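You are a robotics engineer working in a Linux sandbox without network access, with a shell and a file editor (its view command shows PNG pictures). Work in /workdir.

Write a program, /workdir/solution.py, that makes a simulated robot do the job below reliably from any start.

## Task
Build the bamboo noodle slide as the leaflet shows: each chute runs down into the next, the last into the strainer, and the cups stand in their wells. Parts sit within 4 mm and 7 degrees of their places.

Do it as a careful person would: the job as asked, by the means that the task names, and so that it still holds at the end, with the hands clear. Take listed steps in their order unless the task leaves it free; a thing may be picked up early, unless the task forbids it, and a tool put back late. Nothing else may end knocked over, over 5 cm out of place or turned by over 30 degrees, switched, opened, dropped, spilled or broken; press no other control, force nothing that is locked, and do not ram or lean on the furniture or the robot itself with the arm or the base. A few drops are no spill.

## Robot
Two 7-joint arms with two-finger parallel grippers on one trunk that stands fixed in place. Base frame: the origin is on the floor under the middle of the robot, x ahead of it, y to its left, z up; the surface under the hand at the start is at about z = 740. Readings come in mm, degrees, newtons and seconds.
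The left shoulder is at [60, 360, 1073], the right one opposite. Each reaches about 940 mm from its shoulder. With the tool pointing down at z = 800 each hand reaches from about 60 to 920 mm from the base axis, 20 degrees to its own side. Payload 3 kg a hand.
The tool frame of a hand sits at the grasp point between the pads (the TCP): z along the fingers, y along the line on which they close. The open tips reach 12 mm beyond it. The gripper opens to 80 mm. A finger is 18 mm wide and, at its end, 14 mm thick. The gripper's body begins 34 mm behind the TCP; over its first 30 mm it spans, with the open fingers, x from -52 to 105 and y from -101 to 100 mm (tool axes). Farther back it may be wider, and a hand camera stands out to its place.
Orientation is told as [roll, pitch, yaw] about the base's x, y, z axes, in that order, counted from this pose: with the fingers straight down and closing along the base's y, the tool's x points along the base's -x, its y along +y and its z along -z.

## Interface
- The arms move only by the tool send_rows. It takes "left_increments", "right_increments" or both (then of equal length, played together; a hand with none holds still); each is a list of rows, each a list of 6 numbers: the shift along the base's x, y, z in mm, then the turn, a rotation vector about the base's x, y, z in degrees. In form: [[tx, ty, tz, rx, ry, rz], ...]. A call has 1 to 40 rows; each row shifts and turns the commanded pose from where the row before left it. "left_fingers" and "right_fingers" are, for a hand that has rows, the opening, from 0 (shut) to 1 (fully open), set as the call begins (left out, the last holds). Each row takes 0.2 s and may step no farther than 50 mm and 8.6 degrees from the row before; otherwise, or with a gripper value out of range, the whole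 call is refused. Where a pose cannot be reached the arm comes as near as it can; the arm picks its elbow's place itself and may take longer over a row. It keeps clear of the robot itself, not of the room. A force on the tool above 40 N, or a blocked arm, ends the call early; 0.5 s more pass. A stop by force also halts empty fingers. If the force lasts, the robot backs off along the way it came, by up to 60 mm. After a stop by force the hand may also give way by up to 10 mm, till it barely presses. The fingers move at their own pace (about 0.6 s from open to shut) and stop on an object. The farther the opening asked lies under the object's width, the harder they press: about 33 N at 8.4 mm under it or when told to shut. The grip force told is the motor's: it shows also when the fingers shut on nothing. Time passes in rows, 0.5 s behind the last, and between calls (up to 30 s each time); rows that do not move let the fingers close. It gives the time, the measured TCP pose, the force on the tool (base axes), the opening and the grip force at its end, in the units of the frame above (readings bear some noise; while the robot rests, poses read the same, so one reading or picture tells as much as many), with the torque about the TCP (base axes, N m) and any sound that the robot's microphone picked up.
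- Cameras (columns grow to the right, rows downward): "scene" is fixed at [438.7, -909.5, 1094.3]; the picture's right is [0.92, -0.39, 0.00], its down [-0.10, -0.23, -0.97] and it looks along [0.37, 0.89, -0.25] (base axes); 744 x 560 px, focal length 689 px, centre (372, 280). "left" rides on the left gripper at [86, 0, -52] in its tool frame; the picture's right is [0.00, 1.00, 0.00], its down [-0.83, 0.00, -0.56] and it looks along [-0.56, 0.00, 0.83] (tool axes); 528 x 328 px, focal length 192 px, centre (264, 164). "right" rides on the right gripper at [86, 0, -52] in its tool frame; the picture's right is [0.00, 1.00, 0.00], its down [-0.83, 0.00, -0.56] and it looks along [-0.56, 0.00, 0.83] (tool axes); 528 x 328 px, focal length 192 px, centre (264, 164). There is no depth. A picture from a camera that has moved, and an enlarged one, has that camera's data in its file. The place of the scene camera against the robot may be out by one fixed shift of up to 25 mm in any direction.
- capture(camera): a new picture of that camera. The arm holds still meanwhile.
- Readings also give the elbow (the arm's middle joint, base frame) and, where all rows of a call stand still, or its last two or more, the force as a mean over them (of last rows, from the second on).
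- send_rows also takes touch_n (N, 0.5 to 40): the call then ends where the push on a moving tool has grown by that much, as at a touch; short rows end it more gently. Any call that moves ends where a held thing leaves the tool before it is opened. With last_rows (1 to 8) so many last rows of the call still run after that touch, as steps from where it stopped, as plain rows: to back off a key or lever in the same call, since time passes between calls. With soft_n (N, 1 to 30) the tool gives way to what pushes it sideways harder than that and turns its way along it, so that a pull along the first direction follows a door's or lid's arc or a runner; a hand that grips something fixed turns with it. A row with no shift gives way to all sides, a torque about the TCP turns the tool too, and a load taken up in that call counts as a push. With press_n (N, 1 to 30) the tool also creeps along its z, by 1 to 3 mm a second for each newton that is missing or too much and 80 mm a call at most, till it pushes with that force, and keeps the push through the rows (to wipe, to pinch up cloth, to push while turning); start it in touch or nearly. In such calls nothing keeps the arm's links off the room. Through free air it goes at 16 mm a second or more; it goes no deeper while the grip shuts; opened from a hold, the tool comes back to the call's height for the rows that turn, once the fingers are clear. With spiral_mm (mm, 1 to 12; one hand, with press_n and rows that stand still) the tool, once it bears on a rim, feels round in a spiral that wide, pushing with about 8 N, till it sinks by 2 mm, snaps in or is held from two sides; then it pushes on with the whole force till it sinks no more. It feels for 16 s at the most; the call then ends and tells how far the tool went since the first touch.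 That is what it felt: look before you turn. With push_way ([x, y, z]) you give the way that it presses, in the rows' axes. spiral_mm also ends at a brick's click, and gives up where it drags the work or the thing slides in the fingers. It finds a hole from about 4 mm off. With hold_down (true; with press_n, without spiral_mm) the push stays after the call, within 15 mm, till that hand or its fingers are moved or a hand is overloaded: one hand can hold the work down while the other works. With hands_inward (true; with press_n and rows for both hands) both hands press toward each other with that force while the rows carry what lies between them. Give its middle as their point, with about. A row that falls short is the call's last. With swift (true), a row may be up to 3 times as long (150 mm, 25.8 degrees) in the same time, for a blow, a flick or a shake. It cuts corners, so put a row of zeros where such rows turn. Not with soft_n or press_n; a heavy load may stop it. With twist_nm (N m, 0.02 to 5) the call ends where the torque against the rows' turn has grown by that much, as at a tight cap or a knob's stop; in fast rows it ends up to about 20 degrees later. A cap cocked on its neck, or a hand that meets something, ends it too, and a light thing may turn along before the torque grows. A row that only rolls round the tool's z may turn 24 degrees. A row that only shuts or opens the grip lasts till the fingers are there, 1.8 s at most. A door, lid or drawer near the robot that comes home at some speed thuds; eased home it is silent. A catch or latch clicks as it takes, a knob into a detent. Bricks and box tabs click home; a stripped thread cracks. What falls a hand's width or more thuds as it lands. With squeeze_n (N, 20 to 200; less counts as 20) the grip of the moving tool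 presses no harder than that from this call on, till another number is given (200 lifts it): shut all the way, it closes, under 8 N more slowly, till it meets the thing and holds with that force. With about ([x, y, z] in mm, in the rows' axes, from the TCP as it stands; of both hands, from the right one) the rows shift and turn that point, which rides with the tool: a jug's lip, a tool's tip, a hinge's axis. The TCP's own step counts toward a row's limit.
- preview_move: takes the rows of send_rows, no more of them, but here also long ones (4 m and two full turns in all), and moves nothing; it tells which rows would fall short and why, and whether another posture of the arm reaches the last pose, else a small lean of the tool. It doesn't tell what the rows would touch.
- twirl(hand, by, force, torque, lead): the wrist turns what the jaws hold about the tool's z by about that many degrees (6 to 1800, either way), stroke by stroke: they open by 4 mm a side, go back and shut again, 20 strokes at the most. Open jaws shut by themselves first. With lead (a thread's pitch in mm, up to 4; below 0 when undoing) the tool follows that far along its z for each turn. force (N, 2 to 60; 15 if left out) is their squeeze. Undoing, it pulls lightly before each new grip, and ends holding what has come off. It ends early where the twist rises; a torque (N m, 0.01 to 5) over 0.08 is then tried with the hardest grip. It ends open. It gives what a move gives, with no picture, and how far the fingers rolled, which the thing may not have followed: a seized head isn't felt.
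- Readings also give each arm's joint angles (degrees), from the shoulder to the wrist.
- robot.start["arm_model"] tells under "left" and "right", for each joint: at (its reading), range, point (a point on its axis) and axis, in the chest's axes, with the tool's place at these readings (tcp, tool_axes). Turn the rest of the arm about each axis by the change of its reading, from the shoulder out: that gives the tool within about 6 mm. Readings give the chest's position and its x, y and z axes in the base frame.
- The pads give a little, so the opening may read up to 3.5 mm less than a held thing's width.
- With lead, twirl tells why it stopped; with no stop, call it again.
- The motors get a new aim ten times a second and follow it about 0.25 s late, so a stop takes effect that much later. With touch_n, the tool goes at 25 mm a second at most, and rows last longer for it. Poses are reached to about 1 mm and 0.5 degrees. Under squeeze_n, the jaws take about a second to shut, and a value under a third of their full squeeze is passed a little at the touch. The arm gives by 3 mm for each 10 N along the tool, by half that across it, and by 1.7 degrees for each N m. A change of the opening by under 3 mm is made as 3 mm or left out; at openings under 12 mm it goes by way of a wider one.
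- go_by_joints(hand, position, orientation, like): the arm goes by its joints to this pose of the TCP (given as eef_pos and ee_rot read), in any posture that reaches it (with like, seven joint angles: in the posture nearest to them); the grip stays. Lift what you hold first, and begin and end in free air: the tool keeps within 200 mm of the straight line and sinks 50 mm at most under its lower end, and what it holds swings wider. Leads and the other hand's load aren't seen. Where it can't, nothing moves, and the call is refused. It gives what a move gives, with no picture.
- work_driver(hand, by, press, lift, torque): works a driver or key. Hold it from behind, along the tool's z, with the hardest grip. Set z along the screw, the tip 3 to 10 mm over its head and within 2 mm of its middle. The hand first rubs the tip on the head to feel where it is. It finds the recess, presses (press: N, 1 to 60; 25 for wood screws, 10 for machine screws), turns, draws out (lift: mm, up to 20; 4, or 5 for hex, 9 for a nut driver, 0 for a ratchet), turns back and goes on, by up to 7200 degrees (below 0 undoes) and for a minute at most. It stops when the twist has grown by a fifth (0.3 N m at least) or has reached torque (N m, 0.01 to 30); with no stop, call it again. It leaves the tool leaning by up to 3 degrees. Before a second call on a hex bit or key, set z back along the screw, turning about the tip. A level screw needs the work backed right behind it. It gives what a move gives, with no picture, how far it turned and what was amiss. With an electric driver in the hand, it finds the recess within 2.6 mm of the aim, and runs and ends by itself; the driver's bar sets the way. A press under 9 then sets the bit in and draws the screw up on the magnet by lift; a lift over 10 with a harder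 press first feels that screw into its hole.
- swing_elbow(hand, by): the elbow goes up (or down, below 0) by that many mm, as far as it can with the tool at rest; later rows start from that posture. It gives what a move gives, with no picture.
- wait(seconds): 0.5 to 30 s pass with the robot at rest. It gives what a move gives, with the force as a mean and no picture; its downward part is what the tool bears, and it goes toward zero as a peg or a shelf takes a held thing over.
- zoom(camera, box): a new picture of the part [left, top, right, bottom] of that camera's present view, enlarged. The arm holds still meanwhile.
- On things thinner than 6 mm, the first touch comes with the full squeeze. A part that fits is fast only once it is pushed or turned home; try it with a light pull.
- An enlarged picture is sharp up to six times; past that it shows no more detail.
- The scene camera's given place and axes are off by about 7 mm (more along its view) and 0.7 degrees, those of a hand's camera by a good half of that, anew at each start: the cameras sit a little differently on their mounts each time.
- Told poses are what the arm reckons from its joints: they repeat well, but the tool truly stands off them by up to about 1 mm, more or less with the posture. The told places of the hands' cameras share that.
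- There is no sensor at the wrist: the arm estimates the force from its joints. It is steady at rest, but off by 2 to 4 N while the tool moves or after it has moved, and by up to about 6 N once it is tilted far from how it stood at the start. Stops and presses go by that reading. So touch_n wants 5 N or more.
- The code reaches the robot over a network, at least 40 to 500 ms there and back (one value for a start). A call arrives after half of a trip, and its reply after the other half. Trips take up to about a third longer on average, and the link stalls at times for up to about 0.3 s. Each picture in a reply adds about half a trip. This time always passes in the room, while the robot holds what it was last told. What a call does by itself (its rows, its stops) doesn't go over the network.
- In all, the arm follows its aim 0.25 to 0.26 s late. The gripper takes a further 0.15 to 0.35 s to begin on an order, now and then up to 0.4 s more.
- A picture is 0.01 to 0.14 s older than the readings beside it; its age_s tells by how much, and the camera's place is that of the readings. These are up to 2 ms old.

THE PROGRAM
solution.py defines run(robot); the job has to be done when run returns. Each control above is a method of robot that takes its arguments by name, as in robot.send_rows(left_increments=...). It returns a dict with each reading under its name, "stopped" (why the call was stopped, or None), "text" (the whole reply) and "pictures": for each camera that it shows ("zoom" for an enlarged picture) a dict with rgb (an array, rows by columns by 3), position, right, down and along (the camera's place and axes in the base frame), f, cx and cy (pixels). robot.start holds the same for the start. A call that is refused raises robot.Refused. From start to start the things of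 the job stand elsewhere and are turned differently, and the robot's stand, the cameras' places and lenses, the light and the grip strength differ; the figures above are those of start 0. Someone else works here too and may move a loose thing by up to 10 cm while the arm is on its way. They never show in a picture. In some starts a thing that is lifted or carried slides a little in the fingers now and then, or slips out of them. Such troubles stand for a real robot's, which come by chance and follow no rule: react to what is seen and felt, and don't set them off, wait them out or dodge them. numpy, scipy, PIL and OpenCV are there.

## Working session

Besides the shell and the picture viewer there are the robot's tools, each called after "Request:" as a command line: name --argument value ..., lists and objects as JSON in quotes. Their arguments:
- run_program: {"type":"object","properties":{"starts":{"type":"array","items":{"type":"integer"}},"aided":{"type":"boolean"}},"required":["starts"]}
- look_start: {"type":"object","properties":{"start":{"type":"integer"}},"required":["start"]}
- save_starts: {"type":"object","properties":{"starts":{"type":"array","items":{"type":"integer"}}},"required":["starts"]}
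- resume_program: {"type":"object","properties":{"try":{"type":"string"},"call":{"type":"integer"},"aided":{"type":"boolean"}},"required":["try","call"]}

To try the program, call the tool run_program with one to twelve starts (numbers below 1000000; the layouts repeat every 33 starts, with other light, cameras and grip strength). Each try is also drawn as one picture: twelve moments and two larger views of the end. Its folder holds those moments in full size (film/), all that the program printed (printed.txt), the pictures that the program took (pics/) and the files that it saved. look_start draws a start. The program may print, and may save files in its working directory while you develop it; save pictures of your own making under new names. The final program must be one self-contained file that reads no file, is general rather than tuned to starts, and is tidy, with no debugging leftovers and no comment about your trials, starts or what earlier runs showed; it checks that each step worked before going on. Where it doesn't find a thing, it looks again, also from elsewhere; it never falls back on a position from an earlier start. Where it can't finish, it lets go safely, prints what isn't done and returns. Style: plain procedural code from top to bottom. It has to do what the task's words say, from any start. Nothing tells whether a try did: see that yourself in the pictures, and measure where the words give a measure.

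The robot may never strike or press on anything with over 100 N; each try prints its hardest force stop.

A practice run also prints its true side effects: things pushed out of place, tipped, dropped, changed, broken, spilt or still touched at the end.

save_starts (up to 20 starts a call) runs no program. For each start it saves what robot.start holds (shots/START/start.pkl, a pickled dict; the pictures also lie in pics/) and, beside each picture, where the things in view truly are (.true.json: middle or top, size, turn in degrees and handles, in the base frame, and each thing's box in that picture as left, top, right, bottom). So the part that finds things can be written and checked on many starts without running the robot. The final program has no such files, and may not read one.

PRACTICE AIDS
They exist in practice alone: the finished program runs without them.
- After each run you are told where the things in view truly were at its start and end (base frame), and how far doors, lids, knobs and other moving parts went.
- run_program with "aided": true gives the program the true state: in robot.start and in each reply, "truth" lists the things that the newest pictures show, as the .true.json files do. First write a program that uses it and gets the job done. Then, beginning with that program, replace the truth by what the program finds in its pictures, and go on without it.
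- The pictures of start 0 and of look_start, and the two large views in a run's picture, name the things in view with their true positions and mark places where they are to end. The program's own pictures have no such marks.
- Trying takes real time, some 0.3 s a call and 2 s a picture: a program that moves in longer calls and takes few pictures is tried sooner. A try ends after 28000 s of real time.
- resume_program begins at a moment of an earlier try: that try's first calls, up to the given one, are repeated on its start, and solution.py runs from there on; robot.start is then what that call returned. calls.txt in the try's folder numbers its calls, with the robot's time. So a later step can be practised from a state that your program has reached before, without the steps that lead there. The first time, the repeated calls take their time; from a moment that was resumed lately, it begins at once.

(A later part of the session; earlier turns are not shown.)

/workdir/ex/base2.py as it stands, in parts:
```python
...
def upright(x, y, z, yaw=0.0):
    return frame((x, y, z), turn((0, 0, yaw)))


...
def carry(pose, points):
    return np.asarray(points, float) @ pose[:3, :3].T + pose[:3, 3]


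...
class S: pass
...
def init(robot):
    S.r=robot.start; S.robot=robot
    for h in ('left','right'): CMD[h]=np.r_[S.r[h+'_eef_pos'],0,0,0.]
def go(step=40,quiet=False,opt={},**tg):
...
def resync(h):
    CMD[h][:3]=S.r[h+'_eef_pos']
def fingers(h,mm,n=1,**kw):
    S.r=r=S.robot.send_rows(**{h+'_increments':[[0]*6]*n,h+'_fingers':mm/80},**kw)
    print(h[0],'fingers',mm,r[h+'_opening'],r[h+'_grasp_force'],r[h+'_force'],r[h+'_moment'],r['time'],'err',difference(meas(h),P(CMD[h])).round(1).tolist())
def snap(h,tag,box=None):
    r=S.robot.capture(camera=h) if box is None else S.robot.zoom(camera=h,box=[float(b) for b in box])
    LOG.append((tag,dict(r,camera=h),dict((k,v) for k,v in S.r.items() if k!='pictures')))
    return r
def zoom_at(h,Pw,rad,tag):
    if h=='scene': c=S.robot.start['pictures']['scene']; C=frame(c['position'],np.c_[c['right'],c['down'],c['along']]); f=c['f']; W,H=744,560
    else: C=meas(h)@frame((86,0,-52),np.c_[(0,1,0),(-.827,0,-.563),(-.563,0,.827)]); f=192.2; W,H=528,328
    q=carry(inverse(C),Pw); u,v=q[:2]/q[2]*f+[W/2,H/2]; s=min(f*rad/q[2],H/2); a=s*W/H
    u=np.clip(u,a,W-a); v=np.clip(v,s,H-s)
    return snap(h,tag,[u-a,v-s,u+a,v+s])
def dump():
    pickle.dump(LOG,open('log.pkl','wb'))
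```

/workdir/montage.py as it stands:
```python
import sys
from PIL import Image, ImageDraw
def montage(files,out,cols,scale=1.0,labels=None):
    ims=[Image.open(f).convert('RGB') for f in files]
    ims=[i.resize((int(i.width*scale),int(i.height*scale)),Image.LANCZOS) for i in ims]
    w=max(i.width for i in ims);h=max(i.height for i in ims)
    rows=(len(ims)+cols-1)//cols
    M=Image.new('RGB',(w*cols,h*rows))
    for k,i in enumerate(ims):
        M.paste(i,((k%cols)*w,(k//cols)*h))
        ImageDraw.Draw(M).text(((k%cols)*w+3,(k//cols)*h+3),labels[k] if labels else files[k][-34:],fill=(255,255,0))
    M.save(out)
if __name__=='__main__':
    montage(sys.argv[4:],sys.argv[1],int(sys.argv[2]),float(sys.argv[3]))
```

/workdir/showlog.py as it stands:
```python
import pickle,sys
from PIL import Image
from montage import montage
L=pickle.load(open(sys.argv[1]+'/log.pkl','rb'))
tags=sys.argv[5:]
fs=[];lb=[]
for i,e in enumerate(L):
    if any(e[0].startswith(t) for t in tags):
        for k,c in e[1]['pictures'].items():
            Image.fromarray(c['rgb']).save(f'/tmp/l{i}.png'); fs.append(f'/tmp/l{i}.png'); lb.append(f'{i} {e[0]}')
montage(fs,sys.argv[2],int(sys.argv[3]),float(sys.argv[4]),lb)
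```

```bash
cd /workdir; ls runs; tail -qn1 runs/*/printed.txt | tail -8; d=$(ls -d runs/*|tail -1); cat $d/printed.txt | cut -c1-200; python3 showlog.py $(ls -d runs/*start11) /tmp/m.png 4 0.75 wide board
```

```text
002_start1
003_start0
004_start0
005_start0
006_start1
006_start10
006_start11
006_start12
006_start14
006_start2
006_start5
006_start8
37.32691526412964
46.72489094734192
41.11948776245117
46.57027506828308
47.45823073387146
41.1602303981781
45.09526348114014
41.063819885253906
l [550.1, 193.0, 1070.0, 0.0, 0.0, 0.0] err [0.2, 0.0, -0.1, 0.0, 0.0, 0.0] None F [0.8, 0.2, 0.0] o 80.1 t 1.0
r [481.7, -215.6, 1070.0, 0.0, 0.0, 0.0] err [-0.3, 0.0, -0.4, 0.0, 0.0, 0.0] None F [1.1, 0.2, -1.8] o 80.1 t 1.0
l [700.0, 330.0, 1060.0, 0.0, 0.0, 0.0] err [0.1, 0.0, 0.0, 0.0, 0.0, 0.0] None F [-0.3, -0.4, 1.3] o 80.1 t 3.6
r [640.0, -330.0, 1040.0, 0.0, 0.0, 0.0] err [-0.9, 0.7, 0.8, 0.0, 0.0, 0.0] None F [-0.1, 0.5, -2.1] o 80.1 t 3.6
l [590.0, 90.0, 1060.0, 0.0, 0.0, 35.0] err [-0.4, 0.3, -0.2, 0.2, 0.0, 0.3] None F [0.0, 1.8, 1.9] o 80.1 t 7.1
r [700.0, -330.0, 1020.0, 0.0, 0.0, 80.0] err [0.0, 0.4, 0.7, 0.2, 0.3, 0.1] None F [0.8, -0.1, 0.4] o 80.1 t 7.1
l [720.0, 270.0, 1060.0, 0.0, -15.0, -75.0] err [0.8, -0.4, -0.1, 0.1, 0.2, 0.1] None F [0.4, 0.4, 0.3] o 80.1 t 12.3
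r [600.0, -110.0, 1020.0, 0.0, 0.0, -25.0] err [-0.2, -0.8, -0.4, -0.2, 0.1, 0.1] None F [1.7, 1.4, 0.5] o 80.1 t 12.3
l [760.0, 200.0, 1060.0, 30.0, -5.0, -170.0] err [1.3, -0.4, -0.4, -0.1, 0.2, 0.2] None F [-1.2, -0.9, 0.3] o 80.1 t 19.1
r [760.0, -220.0, 1000.0, 30.0, 5.0, 170.0] err [-0.9, -0.7, 1.4, 0.0, 0.0, 0.1] None F [-1.0, 0.3, -1.5] o 80.1 t 19.1
l [450.0, 450.0, 1100.0, 0.0, 0.0, 0.0] err [1.2, -1.3, 1.1, -0.1, -0.1, -0.2] None F [1.2, -0.2, 1.8] o 80.1 t 25.3
r [450.0, -450.0, 1100.0, 0.0, 0.0, 0.0] err [-0.9, -1.4, 1.8, -0.1, -0.1, -0.3] None F [2.2, 1.8, -0.6] o 80.1 t 25.3
41.063819885253906
```

View /tmp/m.png

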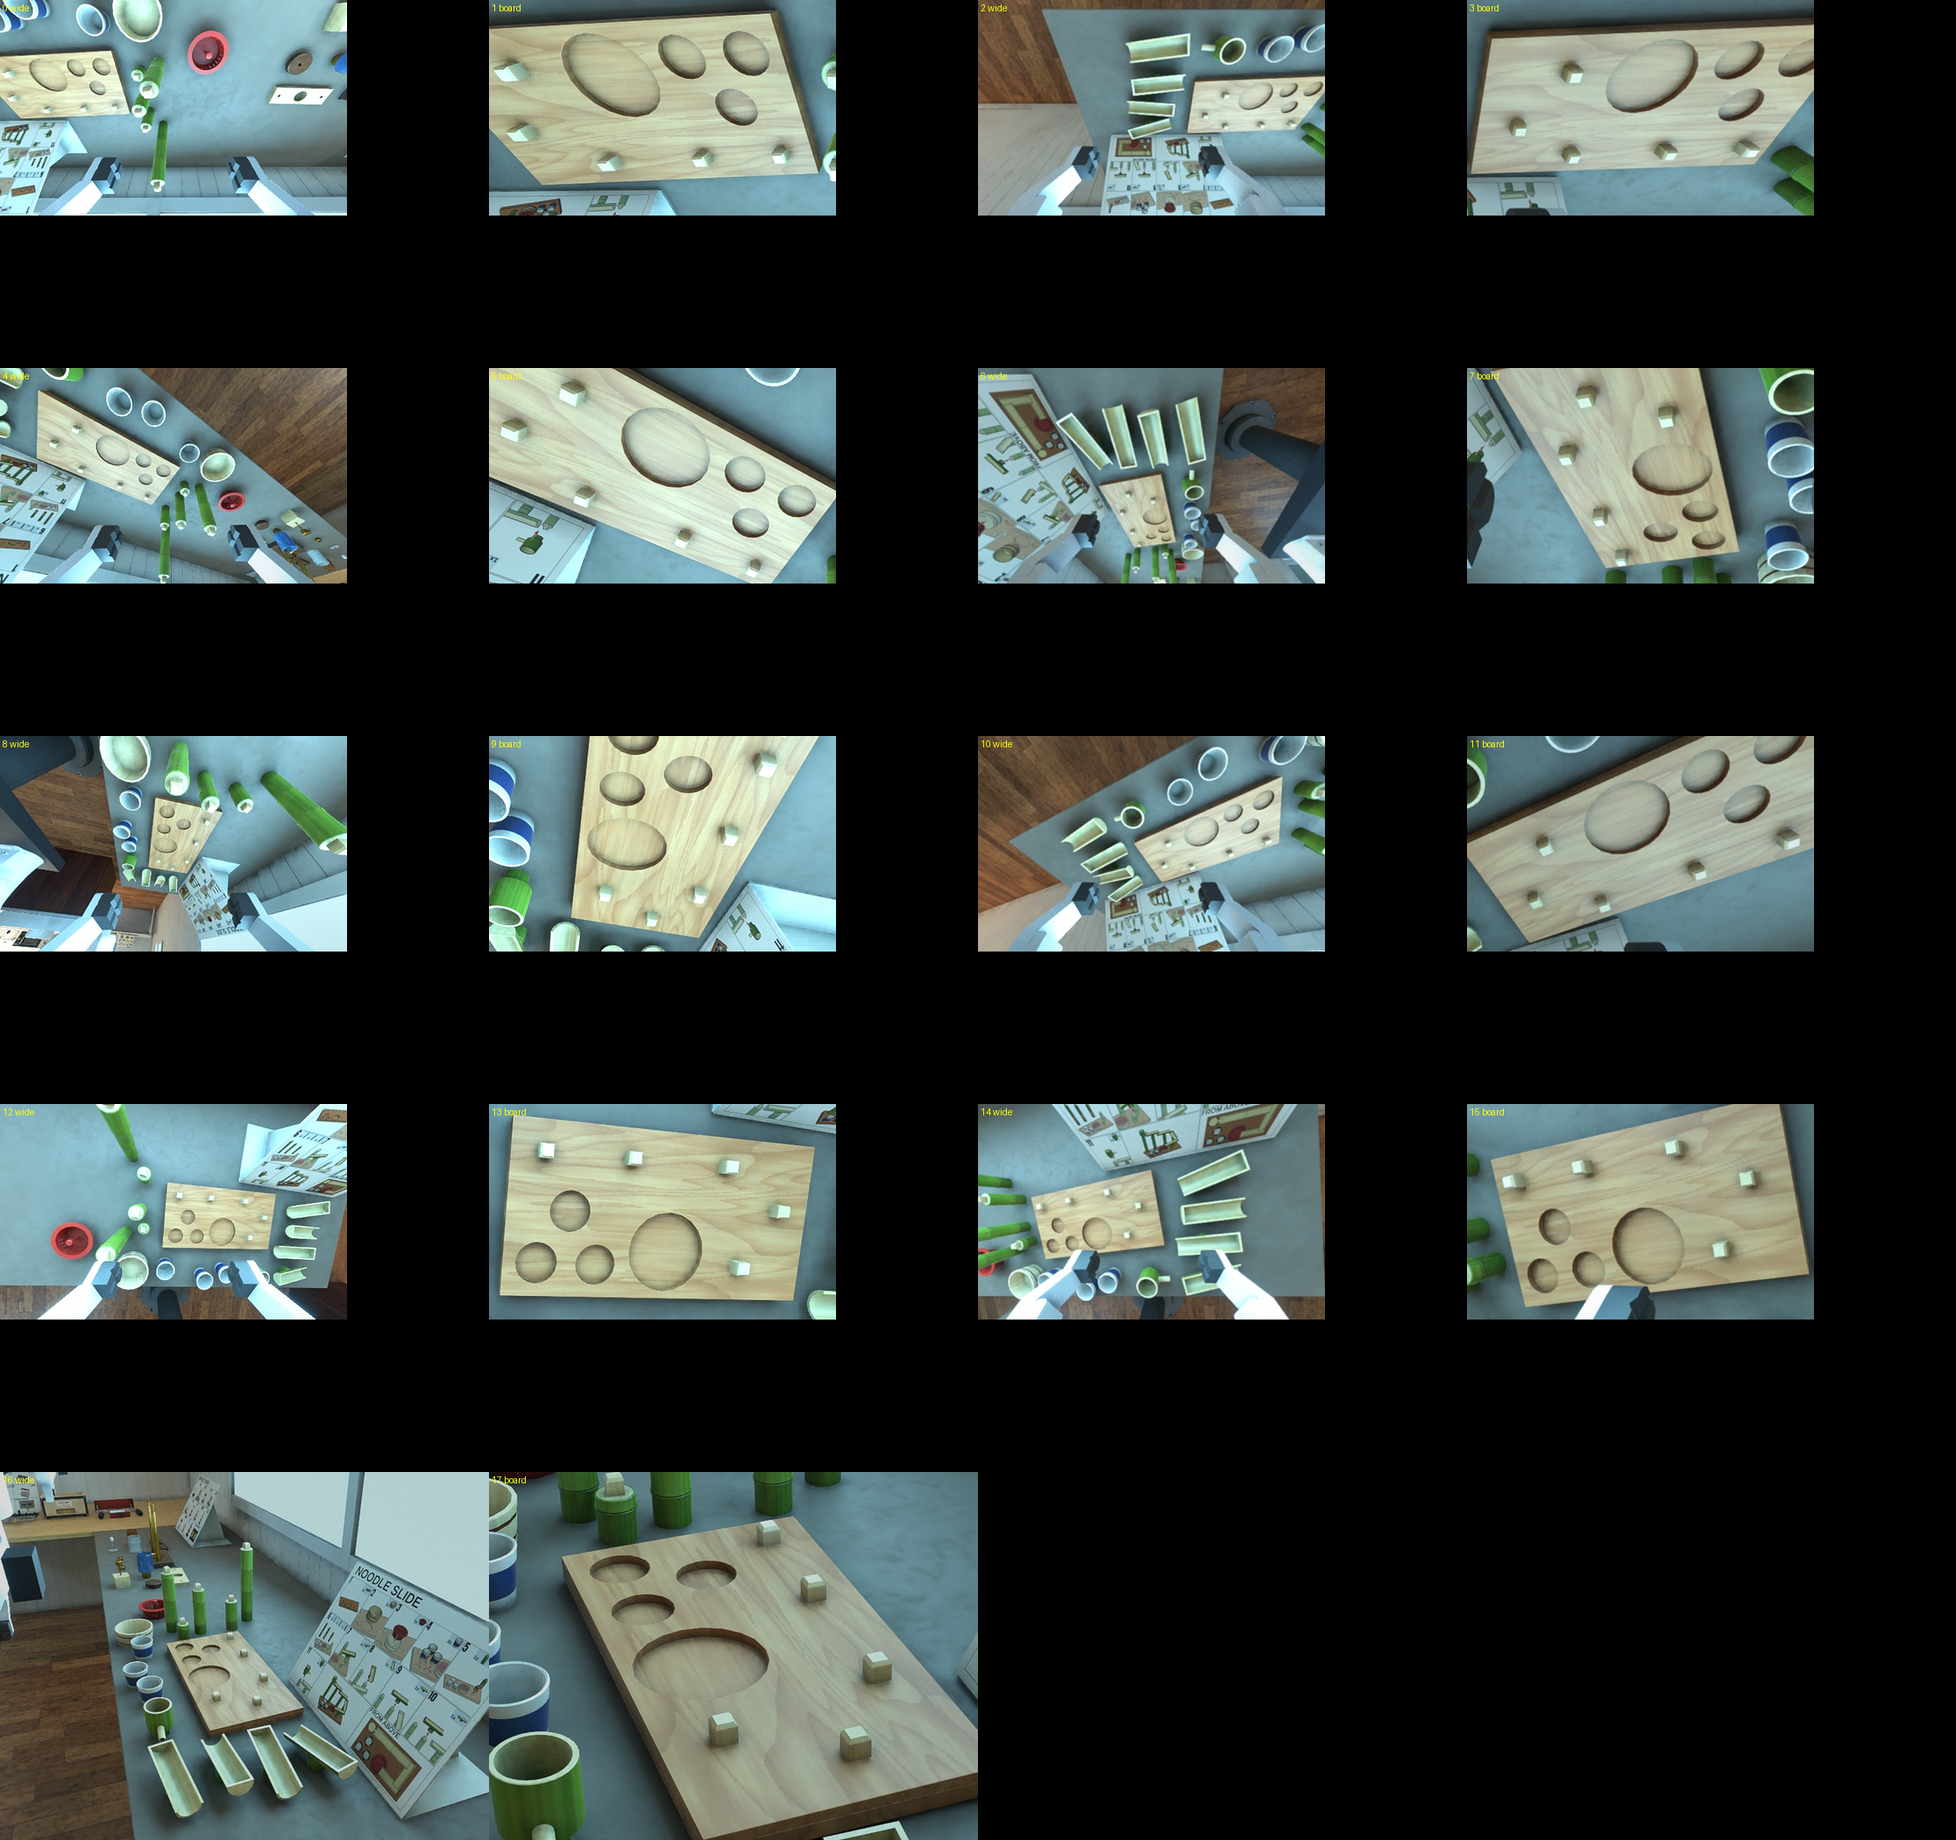

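```bash
cd /workdir; cat >> ex/base2.py <<'E'
_f=open('out.txt','w')
import builtins
def print(*a): builtins.print(*a,file=_f,flush=True)
E
cat > ex/e4.py <<'E'
B=upright(754.3,-25.1,740,-90.7)
def bxy(u,v): return carry(B,[u,v,0])[:2]
def down(h,z,n=6,step=3):
    q=CMD[h].copy(); q[2]=z
    r=go(step,opt=dict(touch_n=n),**{h:q})
    if r['stopped']: resync(h)
def at(h,step=40,**k):
    q=CMD[h].copy()
    for n,v in k.items(): q['x y z lx ly s'.split().index(n)]=v
    go(step,**{h:q})
def pics(h,tag,rad=70):
    snap(h,tag); zoom_at('scene',CMD[h][:3]+[0,0,-10],rad,tag)
def run(robot):
    init(robot); L,R='left','right'
    zoom_at('scene',[754,-25,760],130,'board')
    go(right=(600,-500,1080,0,0,68)); zoom_at('scene',[600,-500,1120],110,'hand')
    fingers(R,20); zoom_at('scene',[600,-500,1095],40,'hand')
    go(right=(600,-500,1080,0,0,-22)); zoom_at('scene',[600,-500,1160],150,'hand')
    go(right=(450,-500,1050,0,0,0))
    print('TUB')
    go(left=(604-47.3,257.4,850,0,0,-90)); fingers(L,24); at(L,20,z=775); fingers(L,0); pics(L,'tub'); at(L,20,z=830); pics(L,'tub')
    x,y=bxy(4,-42.3); at(L,30,x=x-47.3,y=y); at(L,20,z=803); pics(L,'tub'); down(L,780); fingers(L,24); at(L,z=900)
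    print('STRAINER')
    at(L,x=600,y=380,s=0); at(L,x=663.7,y=415.3,z=860); fingers(L,36); at(L,20,z=783); fingers(L,0); at(L,20,z=880); pics(L,'str')
    at(L,30,x=600,y=250);at(L,30,x=x,y=y,s=-60); at(L,20,z=820); down(L,785); fingers(L,36); at(L,z=900)
    print('CUP')
    at(L,x=604,y=148,s=-90); fingers(L,70); at(L,20,z=778); fingers(L,0); at(L,20,z=860); pics(L,'cup')
    x,y=bxy(-83,-60.3); at(L,30,x=x,y=y); at(L,20,z=806); down(L,780); fingers(L,62); at(L,z=1000)
    print('POST4')
    at(L,x=759.4,y=371,s=8,lx=20); at(L,20,z=897); fingers(L,0); at(L,20,z=1080); pics(L,'post',120)
    x,y=bxy(-53,63.7); at(L,30,x=680,y=200); at(L,30,x=x,y=y,s=8-38.7); at(L,20,z=945); pics(L,'post',120)
    for dx,dy,ds in [(0,0,0),(1.5,0,0),(0,2,0),(0,3.5,0),(-3.5,0,0),(0,0,8),(0,0,0)]:
        print('offset',dx,dy,ds)
        go(10,left=(x+dx,y+dy,940,20,0,8-38.7+ds)); down(L,912,8,2); snap(L,'ins')
        if (dx,dy,ds)!=(0,0,0) or S.r['time']<0 or not hasattr(S,'once'): at(L,5,z=942)
        S.once=1
    fingers(L,60); at(L,z=1050); go(left=(450,450,1100,0,0,0))
    print('CHUTE roll 25')
    for lean in (15,28):
        s=np.sin(np.radians(lean))
        go(right=(677,-309,860,lean,0,85)); fingers(R,56); at(R,15,z=781-11*s); pics(R,'chute'); fingers(R,0); pics(R,'chute'); at(R,15,z=860); pics(R,'chute')
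        S.r=robot.wait(seconds=15); pics(R,'chute'); print(S.r['right_opening'])
        at(R,15,z=790); down(R,765); pics(R,'chute'); fingers(R,56); at(R,15,z=860)
    print('CHUTE wall')
    a=np.radians(-74); n=np.array([np.sin(a),-np.cos(a)])
    lean=28; w=np.array([591,-307])+n*20*np.cos(np.radians(12))
    l=-n*lean
    go(right=(w[0]+n[0]*30,w[1]+n[1]*30,840,l[0],l[1],106)); fingers(R,16); go(15,right=(w[0],w[1],781.4-3,l[0],l[1],106)); pics(R,'wall'); fingers(R,0); pics(R,'wall'); at(R,15,z=860); pics(R,'wall')
    S.r=robot.wait(seconds=15); pics(R,'wall')
    at(R,15,z=790); down(R,765); fingers(R,16); at(R,15,z=860)
    dump()
E
cat ex/base2.py ex/e4.py > solution.py
```

```text
(no output)
```

Request:
run_program --starts '[0]' --aided true

```text
start 0: the program ran to its end; ended at 273 s after 149 calls; force stops 1, the hardest at 56 N; side effects: none; picture: runs/007_start0/film.png
truly, at the start (base frame, mm): noodle slide board middle [754.0, -25.0, 759.0], turned -91.0 degrees; shortest bamboo post middle [783.0, 271.0, 769.0], turned -129.0 degrees; short bamboo post middle [873.0, 291.0, 790.0], turned -63.0 degrees; medium bamboo post middle [823.0, 208.0, 812.0], turned -98.0 degrees; tall bamboo post middle [759.0, 371.0, 833.0], turned -52.0 degrees; tallest bamboo post middle [938.0, 209.0, 855.0], turned -72.0 degrees; bamboo chute middle [591.0, -306.0, 765.0], turned -74.0 degrees; bamboo chute middle [677.0, -309.0, 765.0], turned 85.0 degrees; bamboo chute middle [768.0, -337.0, 765.0], turned -91.0 degrees; bamboo chute middle [887.0, -327.0, 765.0], turned 88.0 degrees; bamboo water spout middle [593.0, -137.0, 773.0], turned -108.0 degrees; wooden tub middle [604.0, 257.0, 762.0], turned -86.0 degrees; red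 strainer middle [664.0, 415.0, 765.0], turned -91.0 degrees; dipping cup middle [604.0, 148.0, 764.0], turned -95.0 degrees; dipping cup middle [591.0, 70.0, 764.0], turned -92.0 degrees; dipping cup middle [599.0, -4.0, 764.0], turned -93.0 degrees
truly, at the end (base frame, mm): noodle slide board middle [754.0, -25.0, 759.0], turned -91.0 degrees; shortest bamboo post middle [783.0, 271.0, 769.0], turned -129.0 degrees; short bamboo post middle [873.0, 291.0, 790.0], turned -63.0 degrees; medium bamboo post middle [823.0, 208.0, 812.0], turned -98.0 degrees; tall bamboo post middle [826.0, 52.0, 855.0], turned -87.0 degrees; tallest bamboo post middle [938.0, 209.0, 855.0], turned -72.0 degrees; bamboo chute middle [594.0, -306.0, 765.0], turned -72.0 degrees; bamboo chute middle [678.0, -295.0, 757.0], turned 91.0 degrees; bamboo chute middle [768.0, -337.0, 765.0], turned -91.0 degrees; bamboo chute middle [887.0, -327.0, 765.0], turned 88.0 degrees; bamboo water spout middle [593.0, -137.0, 773.0], turned -108.0 degrees; wooden tub middle [710.0, -29.0, 780.0], turned -85.0 degrees; red strainer middle [711.0, -28.0, 795.0], turned -150.0 degrees; dipping cup middle [695.0, 59.0, 778.0], turned -95.0 degrees; dipping cup middle [591.0, 70.0, 764.0], turned -92.0 degrees; dipping cup middle [599.0, -4.0, 764.0], turned -93.0 degrees
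```

```bash
cd /workdir; d=$(ls -d runs/*|tail -1); grep -v "None F" $d/out.txt | cut -c1-220; python3 showlog.py $d /tmp/m.png 3 0.7 hand tub
```

```text
r fingers 20 19.7 0.1 [0.0, 1.3, 3.6] [-0.14, -0.05, 0.11] 5.9 err [0.1, 0.2, -0.5, 0.0, 0.0, 0.0]
TUB
l fingers 24 24.0 0.1 [-1.7, -0.2, 0.0] [0.15, -0.13, 0.01] 18.0 err [0.2, -0.4, -0.1, -0.1, -0.2, 0.0]
l fingers 0 5.1 33.5 [-3.1, 1.4, 2.9] [0.09, -0.67, -0.07] 21.2 err [1.1, -0.6, 2.6, -0.1, -1.2, 0.0]
l [664.7, -28.6, 780.0, 0.0, 0.0, -90.0] err [0.2, -0.9, 17.7, 0.2, -0.4, 0.2] stopped in row 4 (left hand): the force on the tool changed by as much as was asked; the commanded pose now lies on the row's line, as far al
l fingers 24 23.5 0.1 [-0.8, 0.3, -0.9] [0.12, -0.14, -0.03] 33.7 err [0.0, 0.1, 0.0, -0.2, -0.2, 0.1]
STRAINER
l fingers 36 35.6 0.1 [-1.2, 0.1, -0.8] [0.14, -0.08, -0.11] 41.5 err [-0.1, 0.7, -0.3, 0.0, -0.1, 0.1]
l fingers 0 14.6 32.7 [-0.1, -0.9, -0.9] [0.22, 0.07, -0.04] 44.7 err [-0.4, 0.7, 0.4, 0.0, -0.1, 0.1]
l [712.0, -28.6, 785.0, 0.0, 0.0, -60.0] err [0.5, -0.5, 28.9, -0.0, -0.1, 0.2] stopped in row 5 (left hand): the force on the tool changed by as much as was asked; the commanded pose now lies on the row's line, as far a
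l fingers 36 35.6 0.0 [-0.2, -0.2, -3.5] [0.15, 0.1, 0.13] 57.8 err [-0.9, 0.6, 0.3, -0.0, -0.1, 0.2]
CUP
l fingers 70 69.7 0.0 [0.3, 0.1, -1.4] [0.05, 0.04, -0.04] 64.3 err [-0.6, 1.4, 0.1, -0.1, -0.0, 0.2]
l fingers 0 52.1 32.8 [-1.6, -0.2, -0.5] [0.11, -0.03, -0.15] 68.6 err [-0.9, 0.8, 0.3, -0.1, 0.1, 0.2]
l [695.0, 58.6, 780.0, 0.0, 0.0, -90.0] err [-0.0, 1.0, 12.2, -0.1, 0.1, 0.2] stopped in row 7 (left hand): the force on the tool changed by as much as was asked; the commanded pose now lies on the row's line, as far alo
l fingers 62 62.1 0.0 [-0.3, 0.5, -0.9] [0.04, -0.07, 0.09] 78.5 err [-0.1, 0.0, 0.0, -0.1, 0.1, 0.2]
POST4
l fingers 0 33.2 33.2 [2.2, 1.4, 0.7] [0.11, 0.14, 0.01] 88.0 err [-0.1, -0.8, -0.1, 0.2, -0.1, 0.1]
offset 0 0 0
l [818.6, 27.1, 912.0, 20.0, 0.0, -30.7] err [-0.1, -0.7, 7.0, 0.1, -0.0, 0.0] stopped in row 14 (left hand): the force on the tool changed by as much as was asked; the commanded pose now lies on the row's line, as far a
offset 1.5 0 0
l [820.1, 27.1, 912.0, 20.0, 0.0, -30.7] err [-0.5, -0.2, 6.9, 0.1, -0.0, 0.0] stopped in row 14 (left hand): the force on the tool changed by as much as was asked; the commanded pose now lies on the row's line, as far a
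offset 0 2 0
l [818.6, 29.1, 912.0, 20.0, 0.0, -30.7] err [0.5, 0.2, 7.2, 0.1, -0.0, 0.0] stopped in row 14 (left hand): the force on the tool changed by as much as was asked; the commanded pose now lies on the row's line, as far alo
offset 0 3.5 0
l [818.6, 30.6, 912.0, 20.0, 0.0, -30.7] err [-0.1, -0.4, 6.9, 0.1, -0.2, 0.0] stopped in row 14 (left hand): the force on the tool changed by as much as was asked; the commanded pose now lies on the row's line, as far a
offset -3.5 0 0
l [815.1, 27.1, 912.0, 20.0, 0.0, -30.7] err [-0.1, 0.6, 6.9, 0.1, -0.0, 0.0] stopped in row 14 (left hand): the force on the tool changed by as much as was asked; the commanded pose now lies on the row's line, as far al
offset 0 0 8
l [818.6, 27.1, 912.0, 20.0, 0.0, -22.7] err [0.1, -0.4, 23.6, 0.0, -0.0, 0.1] stopped in row 6 (left hand): the force on the tool changed by as much as was asked; the commanded pose now lies on the row's line, as far al
offset 0 0 0
l [818.6, 27.1, 912.0, 20.0, 0.0, -30.7] err [-0.0, -0.0, 7.1, -0.3, -0.2, 0.2] stopped in row 14 (left hand): the force on the tool changed by as much as was asked; the commanded pose now lies on the row's line, as far 
l fingers 60 60.2 0.1 [-0.8, 1.3, 0.4] [-0.02, -0.16, -0.02] 149.6 err [0.0, -0.1, -0.1, -0.3, -0.2, 0.2]
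CHUTE roll 25
r fingers 56 55.6 0.1 [-1.7, -0.2, 2.4] [-0.02, -0.02, 0.13] 162.2 err [0.1, -0.8, 0.6, 0.2, -0.1, 0.0]
r fingers 0 41.6 32.7 [-0.1, 2.2, 2.6] [-0.26, 0.15, 0.12] 167.7 err [0.4, 0.0, 0.7, 0.2, -0.1, 0.0]
41.6
r [677.0, -309.0, 765.0, 15.0, 0.0, 85.0] err [0.1, -0.3, 13.9, 0.2, -0.1, 0.0] stopped in row 6 (right hand): the force on the tool changed by as much as was asked; the commanded pose now lies on the row's line, as far 
r fingers 56 56.4 0.1 [1.0, 0.5, 3.3] [-0.03, 0.17, 0.27] 195.6 err [0.1, 0.0, 0.1, 0.2, -0.1, 0.0]
r fingers 56 56.4 0.1 [0.4, 1.9, 2.0] [-0.28, 0.24, 0.01] 200.0 err [0.2, 0.2, -0.2, 0.2, 0.1, -0.1]
r [677.0, -309.0, 775.8, 28.0, 0.0, 85.0] err [-0.2, 0.2, 19.2, 0.1, 1.5, -0.1] stopped in row 6 (right hand): the force on the tool passed its limit at 56 N (the readings are from after the stop); the commanded pose is 
r fingers 0 0.0 26.1 [0.4, 1.8, 1.7] [-0.37, 0.13, -0.07] 205.2 err [1.4, 1.0, 29.2, 0.2, 0.1, -0.1]
0.0
r [677.0, -309.0, 765.0, 28.0, 0.0, 85.0] err [1.3, 0.5, 33.3, 0.2, 0.2, -0.1] stopped in row 9 (right hand): the force on the tool changed by as much as was asked; the commanded pose now lies on the row's line, as far a
r fingers 56 56.4 0.1 [-0.3, 1.4, 0.7] [-0.28, 0.12, 0.01] 234.0 err [0.6, -0.1, -1.0, 0.4, 0.1, -0.2]
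CHUTE wall
r fingers 16 16.5 0.0 [0.1, -0.5, 1.5] [-0.1, 0.23, 0.06] 239.4 err [0.1, 0.7, 0.1, 0.1, 0.2, -0.2]
r fingers 0 4.6 33.4 [-1.1, 0.0, 1.9] [-0.28, 0.05, 0.14] 243.9 err [0.5, 0.8, -0.3, 0.1, 0.2, -0.2]
r [572.2, -312.4, 765.0, 26.9, 7.7, 106.0] err [1.2, 0.6, 13.3, 0.1, 0.2, -0.2] stopped in row 6 (right hand): the force on the tool changed by as much as was asked; the commanded pose now lies on the row's line, as far 
r fingers 16 16.5 0.1 [0.2, 0.9, 1.3] [-0.3, 0.14, 0.02] 270.8 err [0.0, 0.0, 0.0, 0.1, 0.2, -0.2]
```

View /tmp/m.png

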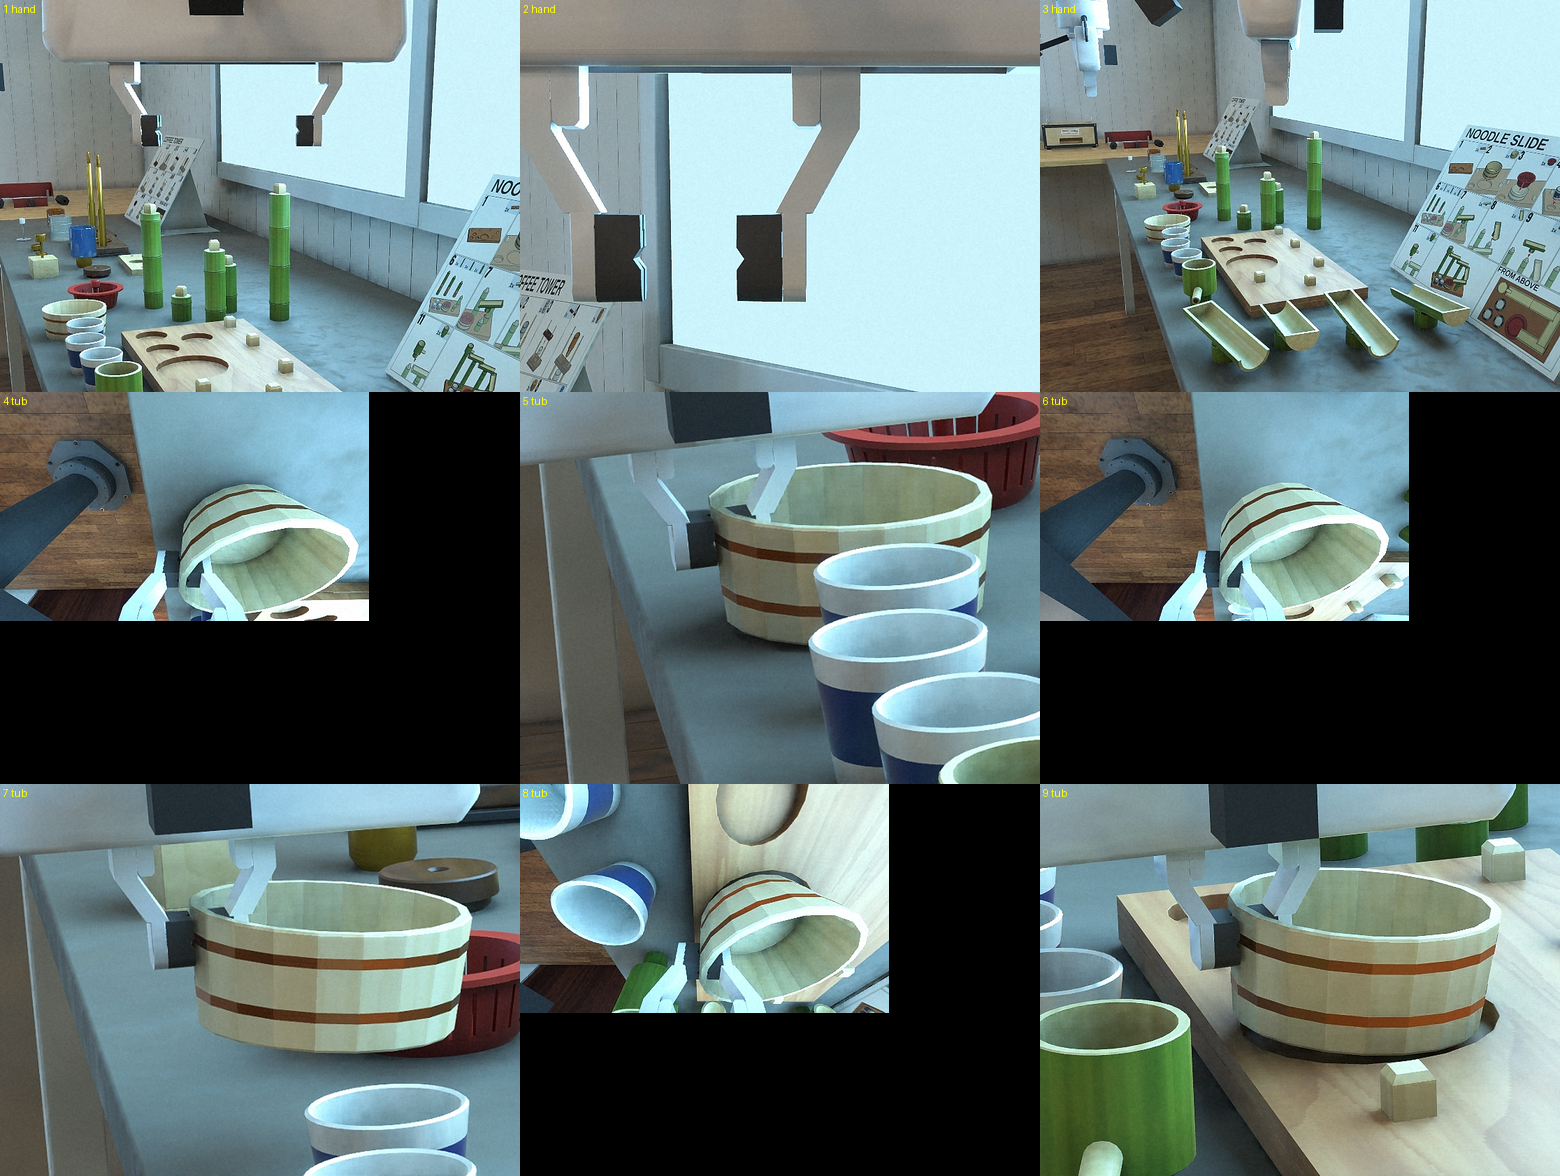

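```bash
cd /workdir; d=runs/007_start0; grep -m1 "stopped in" $d/out.txt | cut -c90-700;  grep -m1 "passed its" $d/out.txt | cut -c90-700; python3 - <<'E'
import pickle
from PIL import Image
from montage import montage
L=pickle.load(open('runs/007_start0/log.pkl','rb'))
print([(i,e[0]) for i,e in enumerate(L)][9:])
def m(ids,out,cols):
    fs=[]
    for i in ids:
        im=Image.fromarray(list(L[i][1]['pictures'].values())[0]['rgb']); im=im.resize((440,int(440*im.height/im.width))); im.save(f'/tmp/l{i}.png'); fs.append(f'/tmp/l{i}.png')
    montage(fs,out,cols,1,[f'{i} {L[i][0]}' for i in ids])
m([14,15,16,17,18,25,26,27,28,30,32,34],'/tmp/m.png',4)
w=[i for i,e in enumerate(L) if e[0]=='wall']
m(w,'/tmp/m2.png',4)
E
```

```text
 row 4 (left hand): the force on the tool changed by as much as was asked; the commanded pose now lies on the row's line, as far along as the tool got F [-0.2, 0.0, -1.1] o 4.6 t 32.2
n row 6 (right hand): the force on the tool passed its limit at 56 N (the readings are from after the stop); the commanded pose is now the measured one F [-3.8, 1.3, -3.6] o 56.4 t 202.2
[(9, 'tub'), (10, 'str'), (11, 'str'), (12, 'cup'), (13, 'cup'), (14, 'post'), (15, 'post'), (16, 'post'), (17, 'post'), (18, 'ins'), (19, 'ins'), (20, 'ins'), (21, 'ins'), (22, 'ins'), (23, 'ins'), (24, 'ins'), (25, 'chute'), (26, 'chute'), (27, 'chute'), (28, 'chute'), (29, 'chute'), (30, 'chute'), (31, 'chute'), (32, 'chute'), (33, 'chute'), (34, 'chute'), (35, 'chute'), (36, 'chute'), (37, 'chute'), (38, 'chute'), (39, 'chute'), (40, 'chute'), (41, 'chute'), (42, 'chute'), (43, 'chute'), (44, 'chute'), (45, 'wall'), (46, 'wall'), (47, 'wall'), (48, 'wall'), (49, 'wall'), (50, 'wall'), (51, 'wall'), (52, 'wall')]
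```

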